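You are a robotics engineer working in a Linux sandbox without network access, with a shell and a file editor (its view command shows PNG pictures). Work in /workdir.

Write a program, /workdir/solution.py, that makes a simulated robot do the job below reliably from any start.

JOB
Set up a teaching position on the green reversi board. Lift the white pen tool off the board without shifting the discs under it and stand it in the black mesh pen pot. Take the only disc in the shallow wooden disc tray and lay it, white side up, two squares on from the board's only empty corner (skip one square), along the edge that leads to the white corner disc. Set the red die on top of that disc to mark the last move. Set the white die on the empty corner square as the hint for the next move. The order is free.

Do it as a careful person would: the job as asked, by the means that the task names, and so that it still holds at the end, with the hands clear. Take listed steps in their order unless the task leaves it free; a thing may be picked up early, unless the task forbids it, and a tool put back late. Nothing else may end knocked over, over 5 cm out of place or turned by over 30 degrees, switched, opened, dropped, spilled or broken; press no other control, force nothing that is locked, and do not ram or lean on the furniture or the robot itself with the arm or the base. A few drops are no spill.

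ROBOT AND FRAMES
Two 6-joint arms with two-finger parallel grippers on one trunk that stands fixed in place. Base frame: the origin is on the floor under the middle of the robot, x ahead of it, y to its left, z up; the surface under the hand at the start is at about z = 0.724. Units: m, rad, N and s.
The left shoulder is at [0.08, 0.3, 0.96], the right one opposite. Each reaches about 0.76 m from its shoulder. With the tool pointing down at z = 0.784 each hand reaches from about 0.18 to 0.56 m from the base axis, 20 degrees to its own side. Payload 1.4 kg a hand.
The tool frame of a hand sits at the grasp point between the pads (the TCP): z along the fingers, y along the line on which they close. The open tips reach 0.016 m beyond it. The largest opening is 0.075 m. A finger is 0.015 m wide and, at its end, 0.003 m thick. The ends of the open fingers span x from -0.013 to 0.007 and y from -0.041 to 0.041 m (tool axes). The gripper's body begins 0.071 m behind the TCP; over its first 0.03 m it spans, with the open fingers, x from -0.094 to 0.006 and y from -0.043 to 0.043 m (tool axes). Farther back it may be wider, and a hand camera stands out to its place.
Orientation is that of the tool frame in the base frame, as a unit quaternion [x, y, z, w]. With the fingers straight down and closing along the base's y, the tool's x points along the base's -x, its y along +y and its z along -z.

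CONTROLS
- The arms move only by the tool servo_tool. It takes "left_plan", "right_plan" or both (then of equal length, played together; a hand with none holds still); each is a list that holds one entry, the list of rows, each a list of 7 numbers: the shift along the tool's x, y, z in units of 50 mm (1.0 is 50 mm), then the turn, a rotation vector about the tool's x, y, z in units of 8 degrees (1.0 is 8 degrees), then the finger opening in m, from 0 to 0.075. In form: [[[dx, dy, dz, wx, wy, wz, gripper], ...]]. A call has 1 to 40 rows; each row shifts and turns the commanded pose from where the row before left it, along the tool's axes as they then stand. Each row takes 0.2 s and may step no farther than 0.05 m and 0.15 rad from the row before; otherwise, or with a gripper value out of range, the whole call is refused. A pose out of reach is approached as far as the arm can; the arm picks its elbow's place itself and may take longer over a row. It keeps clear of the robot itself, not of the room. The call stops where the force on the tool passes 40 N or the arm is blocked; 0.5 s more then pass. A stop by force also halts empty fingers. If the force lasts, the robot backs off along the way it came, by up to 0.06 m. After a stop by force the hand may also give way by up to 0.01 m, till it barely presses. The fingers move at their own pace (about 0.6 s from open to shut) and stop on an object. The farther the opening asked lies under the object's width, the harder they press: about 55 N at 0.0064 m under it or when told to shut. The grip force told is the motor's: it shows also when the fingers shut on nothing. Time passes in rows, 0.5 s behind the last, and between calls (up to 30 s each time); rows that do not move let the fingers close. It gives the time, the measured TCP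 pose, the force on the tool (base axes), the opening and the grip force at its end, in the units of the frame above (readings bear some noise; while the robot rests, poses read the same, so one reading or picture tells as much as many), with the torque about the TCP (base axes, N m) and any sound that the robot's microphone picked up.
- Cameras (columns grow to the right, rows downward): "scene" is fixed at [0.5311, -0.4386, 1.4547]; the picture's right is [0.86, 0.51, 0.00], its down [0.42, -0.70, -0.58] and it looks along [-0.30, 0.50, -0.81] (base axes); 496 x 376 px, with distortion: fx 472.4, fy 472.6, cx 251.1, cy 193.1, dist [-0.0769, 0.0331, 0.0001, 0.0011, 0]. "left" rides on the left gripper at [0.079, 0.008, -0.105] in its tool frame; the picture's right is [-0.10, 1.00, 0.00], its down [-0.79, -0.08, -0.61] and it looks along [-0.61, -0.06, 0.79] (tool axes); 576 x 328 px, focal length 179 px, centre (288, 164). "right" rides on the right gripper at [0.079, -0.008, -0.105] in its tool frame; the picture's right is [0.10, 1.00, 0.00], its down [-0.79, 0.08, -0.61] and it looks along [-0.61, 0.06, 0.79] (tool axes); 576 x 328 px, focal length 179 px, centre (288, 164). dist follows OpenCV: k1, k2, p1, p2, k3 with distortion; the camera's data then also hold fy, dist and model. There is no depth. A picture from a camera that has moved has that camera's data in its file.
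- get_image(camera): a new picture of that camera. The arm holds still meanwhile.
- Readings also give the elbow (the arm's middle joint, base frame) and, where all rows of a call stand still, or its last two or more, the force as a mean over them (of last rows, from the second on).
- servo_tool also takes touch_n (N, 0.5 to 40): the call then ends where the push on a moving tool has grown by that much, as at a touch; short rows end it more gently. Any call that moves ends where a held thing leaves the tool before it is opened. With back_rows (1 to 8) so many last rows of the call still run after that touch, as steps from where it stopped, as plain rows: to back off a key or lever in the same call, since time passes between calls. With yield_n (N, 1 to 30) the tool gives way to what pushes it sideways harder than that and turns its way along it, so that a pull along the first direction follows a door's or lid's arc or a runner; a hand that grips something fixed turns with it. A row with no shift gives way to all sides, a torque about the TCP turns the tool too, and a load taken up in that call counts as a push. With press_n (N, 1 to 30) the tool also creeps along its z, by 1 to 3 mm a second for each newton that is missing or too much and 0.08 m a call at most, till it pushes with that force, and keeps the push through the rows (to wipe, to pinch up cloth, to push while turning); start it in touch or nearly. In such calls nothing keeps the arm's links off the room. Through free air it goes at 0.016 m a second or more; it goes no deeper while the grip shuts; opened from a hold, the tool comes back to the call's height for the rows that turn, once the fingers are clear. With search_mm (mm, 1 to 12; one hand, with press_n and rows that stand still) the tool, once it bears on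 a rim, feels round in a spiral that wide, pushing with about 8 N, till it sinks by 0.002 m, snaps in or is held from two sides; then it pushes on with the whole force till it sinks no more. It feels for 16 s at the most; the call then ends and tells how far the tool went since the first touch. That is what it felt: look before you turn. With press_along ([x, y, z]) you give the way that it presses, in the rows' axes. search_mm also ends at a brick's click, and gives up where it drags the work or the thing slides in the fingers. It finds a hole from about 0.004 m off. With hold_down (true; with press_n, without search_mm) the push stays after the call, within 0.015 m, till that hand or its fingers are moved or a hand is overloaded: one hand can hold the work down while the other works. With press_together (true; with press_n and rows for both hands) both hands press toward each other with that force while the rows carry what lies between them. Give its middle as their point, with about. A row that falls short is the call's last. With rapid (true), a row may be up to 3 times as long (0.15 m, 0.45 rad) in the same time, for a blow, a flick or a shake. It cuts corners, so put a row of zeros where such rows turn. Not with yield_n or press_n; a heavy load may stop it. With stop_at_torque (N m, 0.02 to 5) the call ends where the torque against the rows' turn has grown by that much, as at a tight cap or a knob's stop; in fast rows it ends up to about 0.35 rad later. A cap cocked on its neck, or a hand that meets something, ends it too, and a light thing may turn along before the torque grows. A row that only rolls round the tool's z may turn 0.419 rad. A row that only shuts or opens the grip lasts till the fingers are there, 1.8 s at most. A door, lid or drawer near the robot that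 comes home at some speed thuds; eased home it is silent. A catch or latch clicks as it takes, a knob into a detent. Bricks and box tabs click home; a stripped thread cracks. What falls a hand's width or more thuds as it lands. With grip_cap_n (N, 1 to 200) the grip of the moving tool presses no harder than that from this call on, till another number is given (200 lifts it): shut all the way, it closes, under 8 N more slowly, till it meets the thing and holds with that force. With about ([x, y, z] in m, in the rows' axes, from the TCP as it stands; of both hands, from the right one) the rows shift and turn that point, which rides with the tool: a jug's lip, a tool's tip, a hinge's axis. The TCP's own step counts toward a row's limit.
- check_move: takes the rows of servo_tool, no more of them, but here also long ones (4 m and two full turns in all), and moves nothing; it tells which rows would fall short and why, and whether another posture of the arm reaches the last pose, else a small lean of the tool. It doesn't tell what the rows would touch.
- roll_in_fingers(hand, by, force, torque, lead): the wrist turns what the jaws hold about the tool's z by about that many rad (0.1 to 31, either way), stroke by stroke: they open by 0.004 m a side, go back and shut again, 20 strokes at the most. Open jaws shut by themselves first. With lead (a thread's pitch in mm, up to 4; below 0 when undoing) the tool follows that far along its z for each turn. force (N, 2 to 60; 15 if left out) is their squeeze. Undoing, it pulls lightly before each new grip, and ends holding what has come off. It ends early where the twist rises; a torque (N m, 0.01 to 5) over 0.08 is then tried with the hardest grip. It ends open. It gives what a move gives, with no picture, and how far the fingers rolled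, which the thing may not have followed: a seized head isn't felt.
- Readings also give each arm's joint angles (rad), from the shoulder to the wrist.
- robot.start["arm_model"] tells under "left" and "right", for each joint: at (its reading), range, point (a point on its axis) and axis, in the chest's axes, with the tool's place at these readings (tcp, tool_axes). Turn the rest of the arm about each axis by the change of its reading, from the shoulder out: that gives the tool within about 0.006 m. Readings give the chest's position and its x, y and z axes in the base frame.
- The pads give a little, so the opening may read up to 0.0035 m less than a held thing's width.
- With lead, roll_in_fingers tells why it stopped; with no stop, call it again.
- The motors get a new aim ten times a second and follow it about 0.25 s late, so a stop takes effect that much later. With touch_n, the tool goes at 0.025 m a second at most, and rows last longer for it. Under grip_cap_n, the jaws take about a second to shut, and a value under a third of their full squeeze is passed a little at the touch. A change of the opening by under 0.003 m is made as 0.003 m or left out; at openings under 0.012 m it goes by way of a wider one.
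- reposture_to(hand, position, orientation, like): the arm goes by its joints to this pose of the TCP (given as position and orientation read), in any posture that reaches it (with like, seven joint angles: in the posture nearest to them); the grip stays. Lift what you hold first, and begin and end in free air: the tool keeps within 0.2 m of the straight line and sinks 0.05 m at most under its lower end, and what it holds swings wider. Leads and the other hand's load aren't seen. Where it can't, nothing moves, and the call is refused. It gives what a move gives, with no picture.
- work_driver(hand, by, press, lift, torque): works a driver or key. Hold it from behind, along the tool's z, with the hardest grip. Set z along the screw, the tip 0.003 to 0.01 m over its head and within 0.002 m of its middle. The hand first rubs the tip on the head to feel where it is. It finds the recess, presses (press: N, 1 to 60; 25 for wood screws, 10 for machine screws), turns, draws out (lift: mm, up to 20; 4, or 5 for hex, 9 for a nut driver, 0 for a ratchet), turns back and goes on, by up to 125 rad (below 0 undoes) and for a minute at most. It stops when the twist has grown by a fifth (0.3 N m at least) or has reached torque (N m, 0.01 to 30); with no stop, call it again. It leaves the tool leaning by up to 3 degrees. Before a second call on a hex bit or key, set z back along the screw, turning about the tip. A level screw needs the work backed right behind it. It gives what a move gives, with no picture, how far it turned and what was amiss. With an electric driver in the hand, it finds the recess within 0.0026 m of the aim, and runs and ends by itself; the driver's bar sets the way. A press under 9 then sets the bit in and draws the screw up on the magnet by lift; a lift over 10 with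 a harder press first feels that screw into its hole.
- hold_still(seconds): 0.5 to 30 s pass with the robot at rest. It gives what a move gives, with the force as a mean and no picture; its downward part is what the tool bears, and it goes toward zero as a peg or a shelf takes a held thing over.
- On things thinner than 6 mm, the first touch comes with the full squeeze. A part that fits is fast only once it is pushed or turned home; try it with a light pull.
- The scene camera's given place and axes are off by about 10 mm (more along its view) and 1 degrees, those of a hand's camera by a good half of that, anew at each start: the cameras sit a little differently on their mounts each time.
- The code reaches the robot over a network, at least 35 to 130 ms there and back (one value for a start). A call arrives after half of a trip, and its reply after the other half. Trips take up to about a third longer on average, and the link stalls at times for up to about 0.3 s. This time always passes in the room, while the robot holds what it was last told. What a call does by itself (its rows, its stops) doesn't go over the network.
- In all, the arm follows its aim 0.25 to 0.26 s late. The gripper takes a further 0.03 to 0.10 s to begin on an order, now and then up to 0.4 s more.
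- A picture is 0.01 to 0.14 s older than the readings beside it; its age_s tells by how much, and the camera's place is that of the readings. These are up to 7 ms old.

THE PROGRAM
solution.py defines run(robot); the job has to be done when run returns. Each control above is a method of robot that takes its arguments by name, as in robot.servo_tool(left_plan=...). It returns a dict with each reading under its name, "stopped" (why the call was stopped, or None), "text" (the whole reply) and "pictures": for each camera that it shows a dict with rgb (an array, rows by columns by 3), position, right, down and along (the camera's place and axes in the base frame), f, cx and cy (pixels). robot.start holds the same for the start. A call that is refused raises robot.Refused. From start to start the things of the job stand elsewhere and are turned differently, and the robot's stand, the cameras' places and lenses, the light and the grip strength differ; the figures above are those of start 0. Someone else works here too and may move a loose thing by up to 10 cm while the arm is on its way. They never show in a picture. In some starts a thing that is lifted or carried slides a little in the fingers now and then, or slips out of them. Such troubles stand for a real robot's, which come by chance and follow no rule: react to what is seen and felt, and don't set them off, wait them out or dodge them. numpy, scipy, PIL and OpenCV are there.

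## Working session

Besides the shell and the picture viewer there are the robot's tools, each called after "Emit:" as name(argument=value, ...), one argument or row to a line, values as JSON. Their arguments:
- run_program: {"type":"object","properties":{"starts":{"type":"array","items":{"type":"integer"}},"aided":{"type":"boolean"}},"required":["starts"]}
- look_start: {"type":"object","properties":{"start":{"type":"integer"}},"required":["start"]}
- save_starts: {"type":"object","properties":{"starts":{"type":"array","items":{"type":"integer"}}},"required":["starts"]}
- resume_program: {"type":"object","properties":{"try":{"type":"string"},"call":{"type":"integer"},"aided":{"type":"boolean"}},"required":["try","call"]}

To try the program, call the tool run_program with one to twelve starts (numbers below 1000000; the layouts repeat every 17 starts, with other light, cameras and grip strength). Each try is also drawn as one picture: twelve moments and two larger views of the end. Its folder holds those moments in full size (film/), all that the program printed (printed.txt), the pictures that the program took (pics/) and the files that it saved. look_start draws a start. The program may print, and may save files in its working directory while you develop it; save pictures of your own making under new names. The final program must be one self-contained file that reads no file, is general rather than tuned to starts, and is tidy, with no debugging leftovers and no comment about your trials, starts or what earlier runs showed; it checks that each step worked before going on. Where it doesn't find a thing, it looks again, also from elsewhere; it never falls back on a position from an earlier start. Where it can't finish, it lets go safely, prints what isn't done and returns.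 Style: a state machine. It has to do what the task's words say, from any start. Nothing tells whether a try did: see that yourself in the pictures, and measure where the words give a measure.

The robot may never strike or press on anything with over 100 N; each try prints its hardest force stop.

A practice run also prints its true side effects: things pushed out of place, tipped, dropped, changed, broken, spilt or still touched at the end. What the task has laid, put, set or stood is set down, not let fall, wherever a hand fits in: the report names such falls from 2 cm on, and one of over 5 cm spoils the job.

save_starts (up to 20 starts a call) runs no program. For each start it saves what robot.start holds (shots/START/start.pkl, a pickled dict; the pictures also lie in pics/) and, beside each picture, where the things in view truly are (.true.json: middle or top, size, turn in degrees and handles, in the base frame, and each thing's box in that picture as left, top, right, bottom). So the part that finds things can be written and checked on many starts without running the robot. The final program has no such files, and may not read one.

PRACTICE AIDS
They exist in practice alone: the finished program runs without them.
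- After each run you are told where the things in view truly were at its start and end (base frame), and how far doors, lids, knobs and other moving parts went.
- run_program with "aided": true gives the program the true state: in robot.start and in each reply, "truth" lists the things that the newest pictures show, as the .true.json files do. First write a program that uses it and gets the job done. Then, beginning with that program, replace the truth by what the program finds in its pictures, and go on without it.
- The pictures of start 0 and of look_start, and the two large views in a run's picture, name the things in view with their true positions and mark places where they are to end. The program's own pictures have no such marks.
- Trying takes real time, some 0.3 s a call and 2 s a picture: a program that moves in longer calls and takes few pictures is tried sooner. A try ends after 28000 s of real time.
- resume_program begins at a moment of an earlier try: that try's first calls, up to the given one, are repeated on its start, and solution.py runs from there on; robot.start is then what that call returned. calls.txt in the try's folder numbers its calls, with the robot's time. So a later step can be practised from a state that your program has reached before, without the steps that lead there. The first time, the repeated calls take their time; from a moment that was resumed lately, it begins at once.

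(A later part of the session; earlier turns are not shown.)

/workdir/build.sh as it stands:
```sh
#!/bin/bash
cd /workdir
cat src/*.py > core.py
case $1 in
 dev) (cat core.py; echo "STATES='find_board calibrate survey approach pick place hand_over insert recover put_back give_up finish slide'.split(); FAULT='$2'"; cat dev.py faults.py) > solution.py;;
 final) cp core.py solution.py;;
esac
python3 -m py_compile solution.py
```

```bash
cd /workdir && cat src/h_job.py; cat dev.py faults.py
```

```text
# ---------------------------------------------------------------- the job

class Job:
    """The state machine: each state is a method that returns the next state."""

    def __init__(self, robot):
        self.rig = Rig(robot)
        self.left, self.right = self.rig.arms["left"], self.rig.arms["right"]
        self.tries, self.open_steps = dict.fromkeys(THINGS, 0), list(THINGS)
        self.world = self.name = self.arm = self.grasp = self.in_hand = self.carry_on = None
        self.setbacks, self.snags, self.outlooks = 0, [], itertools.cycle(BOARD_VIEWS)

    def run(self):
        state, remedies = self.find_board, iter([self.recover] * TROUBLES + [self.give_up] * 2)
        while state is not None:
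            try:
                state = state()
            except (Trouble, LookupError, TypeError, ValueError, cv2.error) as trouble:  # also from odd pictures
                print(f"Trouble: {trouble}.")
                state = next(remedies, None)
        print("Not done: " + ", ".join(self.open_steps) + "." if self.open_steps else "The position is set up.")

    # ------------------------------------------------------------ ways

    @property
    def table(self):
        return self.rig.board.table if self.rig.board else TABLE_GUESS

    def holds(self, arm):
        return self.in_hand is not None and arm is self.arm

    def travel(self, arm, goal, least=0.003):
        """Goes to a pose by the lowest way that is well clear, else by the best one with at least that clearance."""
        room, points, options = self.world and self.world.where and self.world.room(None), hand_points(arm.opening), []
        if self.holds(arm):
            points = np.vstack([points, transform(self.in_hand, THINGS[self.name].points)])
        for height in self.table + np.array((0, 0.07, 0.1, 0.14, 0.19, 0.25, 0.3) if room else (0.22, 0.18, 0)):
            rise, descent = arm.climb(arm.pose, height), arm.climb(goal, height)[::-1] or [goal]
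            whole = arm.path(rise + descent + [goal], 0.03)
            if whole is None:
                continue
            across = arm.path(rise + descent, 0.03)[len(arm.path(rise[:1], 0.03)) - 1:]
            swept = np.vstack([transform(reading @ arm.departure(joints, arm.error), points)
                               for reading, joints in across])
            clearance, overhung = (room.clearance(swept).min(), room.overhung(swept)) if room else (1, 0)
            if clearance > 0.016 and not overhung:
                return self.rig.follow(arm, whole)
            if clearance >= least:
                options.append((min(clearance, 0.016) - overhung + 0.001 * height, whole))
        if not options:
            self.snags.append(goal)
            raise Trouble(f"the {arm.name} hand has no clear way")
        return self.rig.follow(arm, best(options)[1])

    def park(self, arm):
        side, (height, pitch) = np.sign(arm.points[0, 1]), (0.3, 0.35) if self.holds(arm) else (0.26, 0.05)
        spot = np.r_[arm.points[0, :2], self.table + height] + 0.22 * heading(0.4 * side)
        if np.linalg.norm(arm.pose[:3, 3] - spot) > 0.05:
            self.travel(arm, frame(tool_axes(0.2 * side, pitch), spot), least=0)

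    def park_both(self):
        for arm in sorted((self.right, self.left), key=self.holds):
            self.park(arm)

    def reach(self, arm, goal):
        """Goes to a pose with the other arm out of the way."""
        self.park(self.left if arm is self.right else self.right)
        self.travel(arm, goal)

    def look_at(self, arm, target, turn=0.0, pitch=0.12, roll=0.0, distance=0.24):
        """A picture of the hand's camera, taken toward a point from the nearest pose within reach."""
        for lean in np.arange(pitch, 0.9, 0.12):
            axes = tool_axes(arm.bearing(target) + turn, lean, roll)
            pose = frame(axes, target + axes[:, 2] * distance / axes[2, 2])
            if arm.ease(pose) > 0.05:
                self.reach(arm, pose)
                break
        return self.rig.look(arm.name)

    def overview(self, name, bearing, distance):
        arm = self.rig.arms[name]
        return self.look_at(arm, np.r_[arm.points[0, :2], self.table] + distance * heading(bearing))

    def look_around(self):
        """Takes pictures from more and more places until all things are found."""
        self.park_both()
        views, held = self.rig.scene_views(), self.name if self.in_hand is not None else None
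        for scene in views:
            self.rig.board.follow(scene)
        outlooks = [outlook for outlook in SURVEY_VIEWS if not self.holds(self.rig.arms[outlook[0]])]
        for count, outlook in enumerate(outlooks, 1):
            views.append(self.overview(*outlook))
            if count >= (3 if self.world.placed else 4) or count == len(outlooks):
                self.world.recognise(views, held)
                if self.world.missing() <= {held}:
                    break

    def lower(self, goal, heights, way=UP, arm=None):
        """Comes down in steps, since each step corrects the one before."""
        arm = arm or self.arm
        for height in heights:
            stop = shifted(goal, height * way)
            self.rig.move(arm, stop, step=0.01)
            if np.linalg.norm((arm.pose - stop)[:3, 3]) > 0.01:
                self.snags.append(goal)
                raise Trouble(f"something is in the {arm.name} hand's way")

    def touch_down(self, goal, heights, way=UP):
        """Comes down until the held thing stands, which is early if it has slid in the fingers."""
        for height in heights:
            stop = shifted(goal, height * way)
            self.rig.move(self.arm, stop, step=0.01)
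            if self.arm.pose[2, 3] > stop[2, 3] + 0.005:
                break

    def has_hold(self):
        return -0.008 < self.arm.opening - THINGS[self.name].width < 0.007 and self.arm.grip == 0

    def check_hold(self):
        if not self.has_hold():
            raise Trouble(f"the {self.name} isn't in the {self.arm.name} hand")

    def let_go(self, spare, rise):
        """Opens the hand and draws it up."""
        arm = self.arm
        self.rig.set_grip(arm, THINGS[self.name].width + spare)
        self.in_hand = None
        self.rig.move(arm, shifted(arm.pose, 0.012 * UP), shifted(arm.pose, rise * UP), step=0.01)

    def aim(self):
        """Corrects the grasp by a close look; False if the thing lies too differently for that."""
        before = self.world.where[self.name]
        now = self.world.look_closer(self.name, self.rig.look(self.arm.name))
        if now is None:
            self.snags.append(self.grasp)
            raise Trouble(f"the {self.name} isn't where it was")
        change = untwist(inverse(before) @ now)
        self.grasp = now @ inverse(before) @ self.grasp
        return np.linalg.norm(change[:3]) < 0.01 and abs(change[5]) < 0.3

    # ------------------------------------------------------------ states

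    def find_board(self):
        """Begins afresh, each time with a look from another place."""
        rig, outlook = self.rig, next(self.outlooks)
        rig.forget()
        self.park_both()
        scene = rig.look("scene")
        view = self.overview(*outlook) if outlook else scene
        rig.board = Board.find(view)
        if rig.board is None:
            raise Trouble("the board isn't in view")
        rig.board.note(view)
        return functools.partial(self.calibrate, scene)

    def calibrate(self, scene):
        """Learns from the board's grid where the hands and cameras truly are."""
        rig, board, pictures = self.rig, self.rig.board, {}
        for arm in (self.right, self.left):
            middle, side = board.pose[:3, 3], np.sign(arm.points[0, 1])
            target = middle - 0.12 * heading(arm.bearing(middle))
            views = [self.look_at(arm, target, side * turn, pitch, roll, distance)
                     for turn, pitch, roll, distance in CALIBRATION_VIEWS]
            fitted = [view for view in views if view.fitted]
            for view in fitted:
                board.note(view)
            bearings = [0.9, 0.5, 0.0, 0.7, 1.1, 0.25]
            while len(fitted) < 3 or not arm.learn_fingertips(views):
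                if len(fitted) < 3 or not bearings:
                    raise Trouble(f"the {arm.name} hand's camera can't be calibrated")
                views.append(self.overview(arm.name, side * bearings.pop(0), 0.42))
            pictures[arm.name] = fitted
        if board.targets() is None:
            raise Trouble("the board's corners aren't clear")
        rig.bare_table = board.table_beside(pictures["left"] + pictures["right"])
        viewpoint = board.viewpoint(scene)
        if viewpoint is not None:
            rig.scene_pose = scene.pose = board.pose @ viewpoint
            pictures["scene"] = [scene]
        rig.whites = {camera: board.white_in(views) for camera, views in pictures.items()}
        self.world = World(board, self.snags)
        return self.survey

    def survey(self):
        """Looks at the whole table and chooses the open step that has been tried least."""
        world = self.world
        self.look_around()
        self.open_steps = [name for name in THINGS if name not in world.placed]
        ready = [name for name in self.open_steps if name in world.where and self.tries[name] < TRIES
                 and {"red die": "disc" in world.placed, "pen": "pot" in world.where}.get(name, True)]
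        if not ready:
            return self.finish
        self.name = min(ready, key=lambda name: self.tries[name] // 2)
        self.tries[self.name] += 1
        return self.approach

    def approach(self):
        """Goes above the thing until a look from there finds it where it is expected."""
        for _ in range(4):
            plan = plan_grasp(self.rig.arms, self.world, self.name)
            if plan is None and self.name != "pen":
                plan = plan_slide(self.rig.arms, self.world, self.name)
            if plan is None:
                raise Trouble(f"the {self.name} is out of reach")
            self.arm, self.grasp, *shift = plan
            self.reach(self.arm, shifted(self.grasp, HOVER * UP))
            self.rig.set_grip(self.arm, THINGS[self.name].width + SPARE)
            if self.aim():
                self.lower(self.grasp, (0.024,))
                if self.aim():
                    return functools.partial(self.slide, *shift) if shift else self.pick
        raise Trouble(f"the {self.name} doesn't stay in its place")

    def slide(self, shift):
        """Draws a thing that leaves the fingers no room into the open, pressing lightly on its top."""
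        arm = self.arm
        self.rig.set_grip(arm, 0.0)
        self.lower(self.grasp, (0.011, 0.004, -0.002))
        self.rig.move(arm, shifted(self.grasp, shift - 0.002 * UP), step=0.003)
        self.rig.move(arm, shifted(self.grasp, shift + HOVER * UP), step=0.008)
        self.rig.set_grip(arm, THINGS[self.name].width + SPARE)
        return self.survey

    def pick(self):
        arm = self.arm
        self.lower(self.grasp, (0.011, 0.004, 0))
        self.rig.settle(arm, self.grasp, 0.0015, 5)
        self.rig.set_grip(arm, 0.0)
        self.check_hold()
        self.in_hand = pinched(arm.pose, self.world.where.pop(self.name), THINGS[self.name])
        self.carry_on, self.setbacks = self.hand_over if self.name == "pen" else self.place, 0
        self.rig.move(arm, shifted(self.grasp, 0.01 * UP), shifted(self.grasp, HOVER * UP), step=0.008)
        self.check_hold()
        return self.carry_on

    def place(self):
        arm, world = self.arm, self.world
        goal = plan_release(arm, world, self.name, self.in_hand)
        self.reach(arm, shifted(goal, HOVER * UP))
        self.check_hold()
        views = [self.rig.look(arm.name)]
        self.lower(goal, (0.018,))
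        views.append(self.rig.look(arm.name))
        if not any(view.fitted for view in views) and not self.setbacks:
            raise Trouble("the board isn't where it was")
        self.lower(goal, (0.008,))
        if self.name == "disc":
            held = arm.pose @ self.in_hand
            quality, seen = world.fit("disc", [self.rig.look(arm.name)], held)
            if quality > 0.8 and apart(seen, held) > 0.0035:
                self.in_hand, goal = inverse(arm.pose) @ seen, shifted(goal, (held - seen)[:3, 3])
                self.lower(goal, (0.008,))
        self.lower(goal, (0.003, -0.0005))
        self.rig.settle(arm, goal)
        self.check_hold()
        world.where[self.name] = world.grounded(self.name, arm.pose @ self.in_hand)
        self.let_go(0.012, HOVER)
        return self.survey

    def hand_over(self):
        """The right hand turns the pen's tail up, and the left hand takes it from above."""
        giver, taker = self.right, self.left
        offer, grasp = plan_hand_over(giver, taker, self.world, self.in_hand)
        self.reach(giver, offer)
        self.rig.settle(giver, offer)
        self.check_hold()
        self.rig.set_grip(taker, PEN_WIDTH + 0.03)
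        pen = giver.pose @ self.in_hand
        back = -pen[:3, 0]
        self.travel(taker, shifted(pen @ grasp, 0.06 * back))
        self.lower(pen @ grasp, (0.035, 0.015, 0.005, 0), back, taker)
        self.check_hold()
        self.rig.set_grip(taker, 0.0)
        if not -0.008 < taker.opening - PEN_WIDTH < 0.007:
            raise Trouble("the left hand missed the pen")
        self.arm, self.in_hand, self.carry_on = taker, pinched(taker.pose, pen, THINGS["pen"]), self.insert
        self.rig.set_grip(giver, PEN_WIDTH + 0.03)
        self.rig.move(giver, giver.pose @ twist([0, 0, -0.06, 0, 0, 0]), step=0.015)
        self.check_hold()
        return self.insert

    def insert(self):
        """Dips the pen's point into the middle of the pot's mouth, then stands it beside the pencil."""
        arm, world = self.arm, self.world
        if "pot" not in world.where:
            raise Trouble("the pot isn't in view")
        pot = world.where["pot"]
        pen = plan_stand(arm, world, self.in_hand, stands_in_pot(world))
        goal, back = pen @ inverse(self.in_hand), -pen[:3, 0]
        at_mouth = transform(pen, [PEN_HALF - POT_HEIGHT, 0, PEN_HEIGHT / 2])
        centred = shifted(goal, (pot[:3, 3] - at_mouth) * [0.8, 0.8, 0])
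        self.reach(arm, shifted(centred, 0.13 * back))
        quality, seen = world.fit("pot", self.rig.scene_views() + [self.rig.look(arm.name)], pot)
        if quality < 0.45 or apart(seen, pot) > 0.012:
            raise Trouble("the pot isn't where it was")
        self.lower(centred, (0.11, 0.095, 0.08), back)
        world.pen_brought_to = pot
        self.lower(goal, (0.065, 0.045, 0.025), back)
        self.touch_down(goal, (0.015, 0.006, -0.002), back)
        self.check_hold()
        self.let_go(0.03, 0.07)
        return self.survey

    def put_back(self):
        """Sets the held thing down where it came from, or else on a free spot."""
        if self.carry_on == self.insert:
            stands = stands_on_table(self.world, self.rig.bare_table)
            self.grasp = plan_stand(self.arm, self.world, self.in_hand, stands) @ inverse(self.in_hand)
        self.reach(self.arm, shifted(self.grasp, HOVER * UP))
        self.touch_down(self.grasp, (0.024, 0.016, 0.008, 0.003, 0))
        self.let_go(0.012, HOVER)
        return self.survey

    def back_off(self):
        """Opens a hand that has missed or lost its thing, and draws empty hands back from the work."""
        if self.in_hand is not None and not self.has_hold():
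            self.in_hand = None
        for arm in (self.left, self.right):
            if self.holds(arm):
                continue
            if arm.grip == 0:
                self.rig.set_grip(arm, min(max(arm.opening, 0.016) + 0.016, WIDE_OPEN))
            back = UP if arm.pose[2, 2] < -0.5 else -arm.pose[:3, 2]
            path = arm.path([shifted(arm.pose, 0.05 * back)], 0.012)
            if path and arm.pose[2, 3] < self.table + 0.25:
                self.rig.follow(arm, path)

    def recover(self):
        self.back_off()
        if self.in_hand is None:
            return self.survey if self.world else self.find_board
        self.setbacks += 1
        if self.setbacks > 2:
            return self.put_back
        self.look_around()
        return self.carry_on

    def give_up(self):
        self.back_off()
        if self.in_hand is not None:
            self.put_back()
        return self.finish

    def finish(self):
        self.park_both()


def run(robot):
    Job(robot).run()

# ================= development wrapper =================
import pickle, time, sys, traceback
np.set_printoptions(precision=1, suppress=True, linewidth=220)
class Dev:
    def __init__(s): s.truth={}; s.views=[]; s.job=None; s.state=''; s.calls=0; s.dice=None; s.Bt=None; s.t=0; s.events=[]; s.first={}; s.last={}
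    def note(s, reply):
        T=reply.get('truth')
        if not T: return
        s.raw=T; s.fresh=set()
        for t in T:
            if t['name']=='board square a eight': s.Bt=frame(np.eye(3),np.array(t['top'])+[3.5*SQUARE,-3.5*SQUARE,0])
        if s.Bt is None: return
        for t in T:
            if t['name']=='reversi disc':
                c=np.array(t['centre'])-s.Bt[:3,3]; d=np.linalg.norm(Board.CELLS+[0,0,0.003]-c,axis=1); k=int(d.argmin())
                if d[k]<0.02 and k not in [6, 7, 15, 22, 23, 31, 39, 48, 51, 52, 55, 59, 60, 62]: s.first.setdefault(k,c); s.last[k]=c
        dice=[t for t in T if t['name']=='dice']
        def put(n,t): s.truth[n]=t; s.fresh.add(n)
        if s.dice is None and len(dice)==2: s.dice=True; put('red die',dice[0]); put('white die',dice[1])
        elif len(dice)==2: put('red die',dice[0]); put('white die',dice[1])
        elif len(dice)==1 and s.dice:
            d=[np.linalg.norm(np.subtract(s.truth[n]['centre'],dice[0]['centre'])) for n in ('red die','white die')]
            n=('red die','white die')[int(np.argmin(d))]
            if min(d)>0.003 and s.job.name in ('red die','white die'): n=s.job.name
            put(n,dice[0])
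        for t in T:
            n={'pen tool':'pen','pen pot':'pot','disc tray':'tray','hand gel cap':'gel','pencil':'pencil'}.get(t['name'])
            if n and 'centre' in t: put(n,t)
            if t['name']=='reversi disc':
                c=np.array(t['centre'])-s.Bt[:3,3]
                d=np.linalg.norm(Board.CELLS+[0,0,0.003]-c,axis=1); k=int(d.argmin())
                if k in [6, 7, 15, 22, 23, 31, 39, 48, 51, 52, 55, 59, 60, 62] or d[k]>0.012 or abs(c[2]-0.003)>0.002: put('disc',t)
    def W(s):
        return s.job.rig.board.pose@inverse(s.Bt)
    def poses(s):
        out={}
        if s.Bt is None or not s.job.rig.board: return out
        for n,t in s.truth.items():
            z=t['foot_top_z'][0] if n!='gel' else 0.724
            out[n]=s.W()@upright([*t['centre'][:2],z],np.radians(t['yaw']) if n!='gel' else 0)
        return out
    def centres(s):
        return {n:transform(s.W(),t['centre']) for n,t in s.truth.items()} if s.Bt is not None and s.job.rig.board else {}
DEV=Dev()
class Proxy:
    def __init__(s,r): s.r=r; s.start=r.start; s.Refused=r.Refused
    def servo_tool(s,**k):
        r=s.r.servo_tool(**k); DEV.calls+=1; DEV.t=r['time']; DEV.reply=r
        extra=[l for l in r['text'].split('\n') if not l.startswith(('left_','right_','chest','time','left joints','right joints'))]
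        if extra: print('   [%d] text'%DEV.calls,extra)
        return r
    def get_image(s,**k):
        r=s.r.get_image(**k); DEV.calls+=1; DEV.note(r); DEV.pic=r['pictures'][k['camera']]; return r
_look=Rig.look
def look(self,camera):
    v=_look(self,camera); j=DEV.job
    DEV.views.append(dict(call=DEV.calls,camera=camera,pic=DEV.pic,pose=v.pose,fitted=v.fitted,hidden=np.packbits(v.hidden),state=DEV.state,name=j.name,
        arm=j.arm and j.arm.name,in_hand=j.in_hand,tools={h:(a.pose,a.opening) for h,a in self.arms.items()},truth=DEV.poses(),centres=DEV.centres(),raw=dict(DEV.truth),fresh=set(getattr(DEV,'fresh',()))))
    msg='   [%d] look %s fit %s'%(DEV.calls,camera,v.fitted)
    c=DEV.centres()
    if j.name in c and j.arm and DEV.state not in('survey',):
        msg+=' true in tool %s tilt %s'%(transform(inverse(j.arm.pose),c[j.name])*1e3,DEV.truth[j.name]['tilt'])
        if j.in_hand is not None: msg+=' held %s'%(transform(j.in_hand,[0,0,THINGS[j.name].points[:,2].max()/2])*1e3)
    print(msg); return v
Rig.look=look
_follow=Rig.follow
def follow(self,arm,path):
    _follow(self,arm,path)
    print('   [%d] t%.0f %s %d rows to'%(DEV.calls,DEV.t,arm.name,len(path)-1),arm.pose[:3,3]*1e3,'err',(arm.reading[:3,3]-path[-1][0][:3,3])*1e3,'F',arm.force,'open %.1f'%(arm.opening*1e3))
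Rig.follow=follow
def _err(n):
    w=DEV.job.world; T=DEV.poses()
    if n not in w.where: return n+' ?'
    if n not in T: return n+' %s'%(w.where[n][:3,3]*1e3)
    return n+' e%s'%((w.where[n]-T[n])[:3,3]*1e3)
_rec=World.recognise
def rec(self,views,held):
    _rec(self,views,held)
    print('   [%d] recognise'%DEV.calls,len(views),' '.join(_err(n) for n in SHAPES),'end %.2f'%DEV.end,'off',[float(round(1e3*np.linalg.norm(self.where[n][:3,3]-self.target(n)),1)) for n in list(THINGS)[:3] if n in self.where and 'disc' in self.where])
World.recognise=rec
_so=stands_out
def stands_out(views,colour,points):
    r=_so(views,colour,points)
    if colour=='white': DEV.end=r.max()
    return r
DEV.end=0
_fit=World.fit
def fit(self,name,views,guess,*a,**k):
    q,p=_fit(self,name,views,guess,*a,**k)
    if len(views)<3: print('   [%d] fit'%DEV.calls,name,'q %.2f'%q,'moved',untwist(inverse(guess)@p)[[0,1,5]]*[1e3,1e3,57.3])
    return q,p
World.fit=fit
def wrap(n):
    f=getattr(Job,n)
    def g(self,*a):
        DEV.state=n; print('==',n,self.name,'cpu %.0f'%time.process_time(),'call',DEV.calls); return f(self,*a)
    setattr(Job,n,g)
for n in STATES: wrap(n)
def run(robot):
    real=sys.stdout; sys.stdout=open('trace.txt','w')
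    DEV.job=job=Job(Proxy(robot)); DEV.note(robot.start)
    try: job.run()
    except Exception: traceback.print_exc(file=sys.stdout)
    b=job.rig.board; sys.stdout.close(); sys.stdout=real
    print(''.join([l for l in open('trace.txt') if not l.startswith(('   [','=='))])[-900:])
    print('discs',len(DEV.first),'largest shift %.1f mm'%(1e3*max([0]+[np.linalg.norm(DEV.first[k]-DEV.last[k]) for k in DEV.first])))
    pickle.dump(dict(views=DEV.views,board=b and b.__dict__,arms={h:a.__dict__ for h,a in job.rig.arms.items()}),open('log.pkl','wb'))
# ================= fault injection (development only) =================
import collections
COUNT=collections.Counter()
if 'noscene' in FAULT:
    _gi=Proxy.get_image
    def gi(s,**k):
        r=_gi(s,**k)
        if k['camera']=='scene':
            p=r['pictures']['scene']; p['rgb']=np.full_like(np.asarray(p['rgb']),90)
        return r
    Proxy.get_image=gi
def failing(n,times,key=lambda s:s.name,when=lambda s:True):
    f=getattr(Job,n)
    def g(self,*a):
        if when(self) and COUNT[n,key(self)]<times:
            COUNT[n,key(self)]+=1; raise Trouble('injected in %s'%n)
        return f(self,*a)
    setattr(Job,n,g)
if 'putback' in FAULT:
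    _lw0=Job.lower
    def lw0(self,goal,heights,*a):
        if DEV.state=='place' and heights[0]==0.003 and self.name!='white die' and COUNT['sd',self.name]<3:
            COUNT['sd',self.name]+=1; raise Trouble('injected before set_down')
        return _lw0(self,goal,heights,*a)
    Job.lower=lw0
    _sg=Rig.set_grip
    def sg(self,arm,opening):
        if DEV.state=='hand_over' and opening==0 and COUNT['ho']<3:
            COUNT['ho']+=1; raise Trouble('injected before taking')
        return _sg(self,arm,opening)
    Rig.set_grip=sg
if 'insert' in FAULT:
    _lw=Job.lower
    def lw(self,goal,heights,*a):
        if DEV.state=='insert' and heights[0]==0.065 and COUNT['in']<3:
            COUNT['in']+=1; raise Trouble('injected in the mouth')
        return _lw(self,goal,heights,*a)
    Job.lower=lw
if 'potshift' in FAULT:
    _in=Job.insert
    def ins(self):
        if COUNT['ps']<1:
            COUNT['ps']+=1; self.world.where['pot']=shifted(self.world.where['pot'],[-0.03,0.03,0])
        return _in(self)
    Job.insert=ins
if 'stash' in FAULT:
    STASH={}; RNG=np.random.default_rng()
    _tg=World.target
    World.target=lambda s,n: STASH[n] if n in STASH else _tg(s,n)
    _ap=Job.approach
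    def ap(self):
        n,w=self.name,self.world
        if n in('red die','white die') and COUNT['st',n]<1:
            COUNT['st',n]+=1; room=w.room(n); p0=w.where[n][:3,3]
            eave=Room(w.board.table,[],w.overhangs,w.overhangs,[])
            for k in range(3000):
                p=p0+RNG.uniform(0.02,0.15)*heading(RNG.uniform(0,6.3))
                c=room.clearance(p[None],p[2])[0]; e=eave.clearance(p[None],p[2])[0]
                if c<0.013 or e<0.006 or p[0]<w.board.solid()[:,0].min()+0.01 or abs(w.grounded(n,upright(p))[2,3]-w.board.table)>0.001: continue
                far=p[0]>w.where['bottle'][0,3]-0.04 if 'bottle' in w.where else True
                if (far and min(c,e)<0.04 if k<1500 else min(c,e)<0.02):
                    STASH[n]=p
                    if best(grasp_options([self.left],w,n,(14,26,38),range(0,360,90))): print('stash',n,p*1e3,'gaps %.0f %.0f'%(c*1e3,e*1e3)); break
                    del STASH[n]
        return _ap(self)
    Job.approach=ap
    _lg=Job.let_go
    def lg(self,*a):
        STASH.pop(self.name,None); return _lg(self,*a)
    Job.let_go=lg
```

```bash
cd /workdir && ./build.sh dev "" && tail -3 solution.py && ls runs | tail -3
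```

```text
    def lg(self,*a):
        STASH.pop(self.name,None); return _lg(self,*a)
    Job.let_go=lg
026_start1033
026_start1034
026_start1039
```

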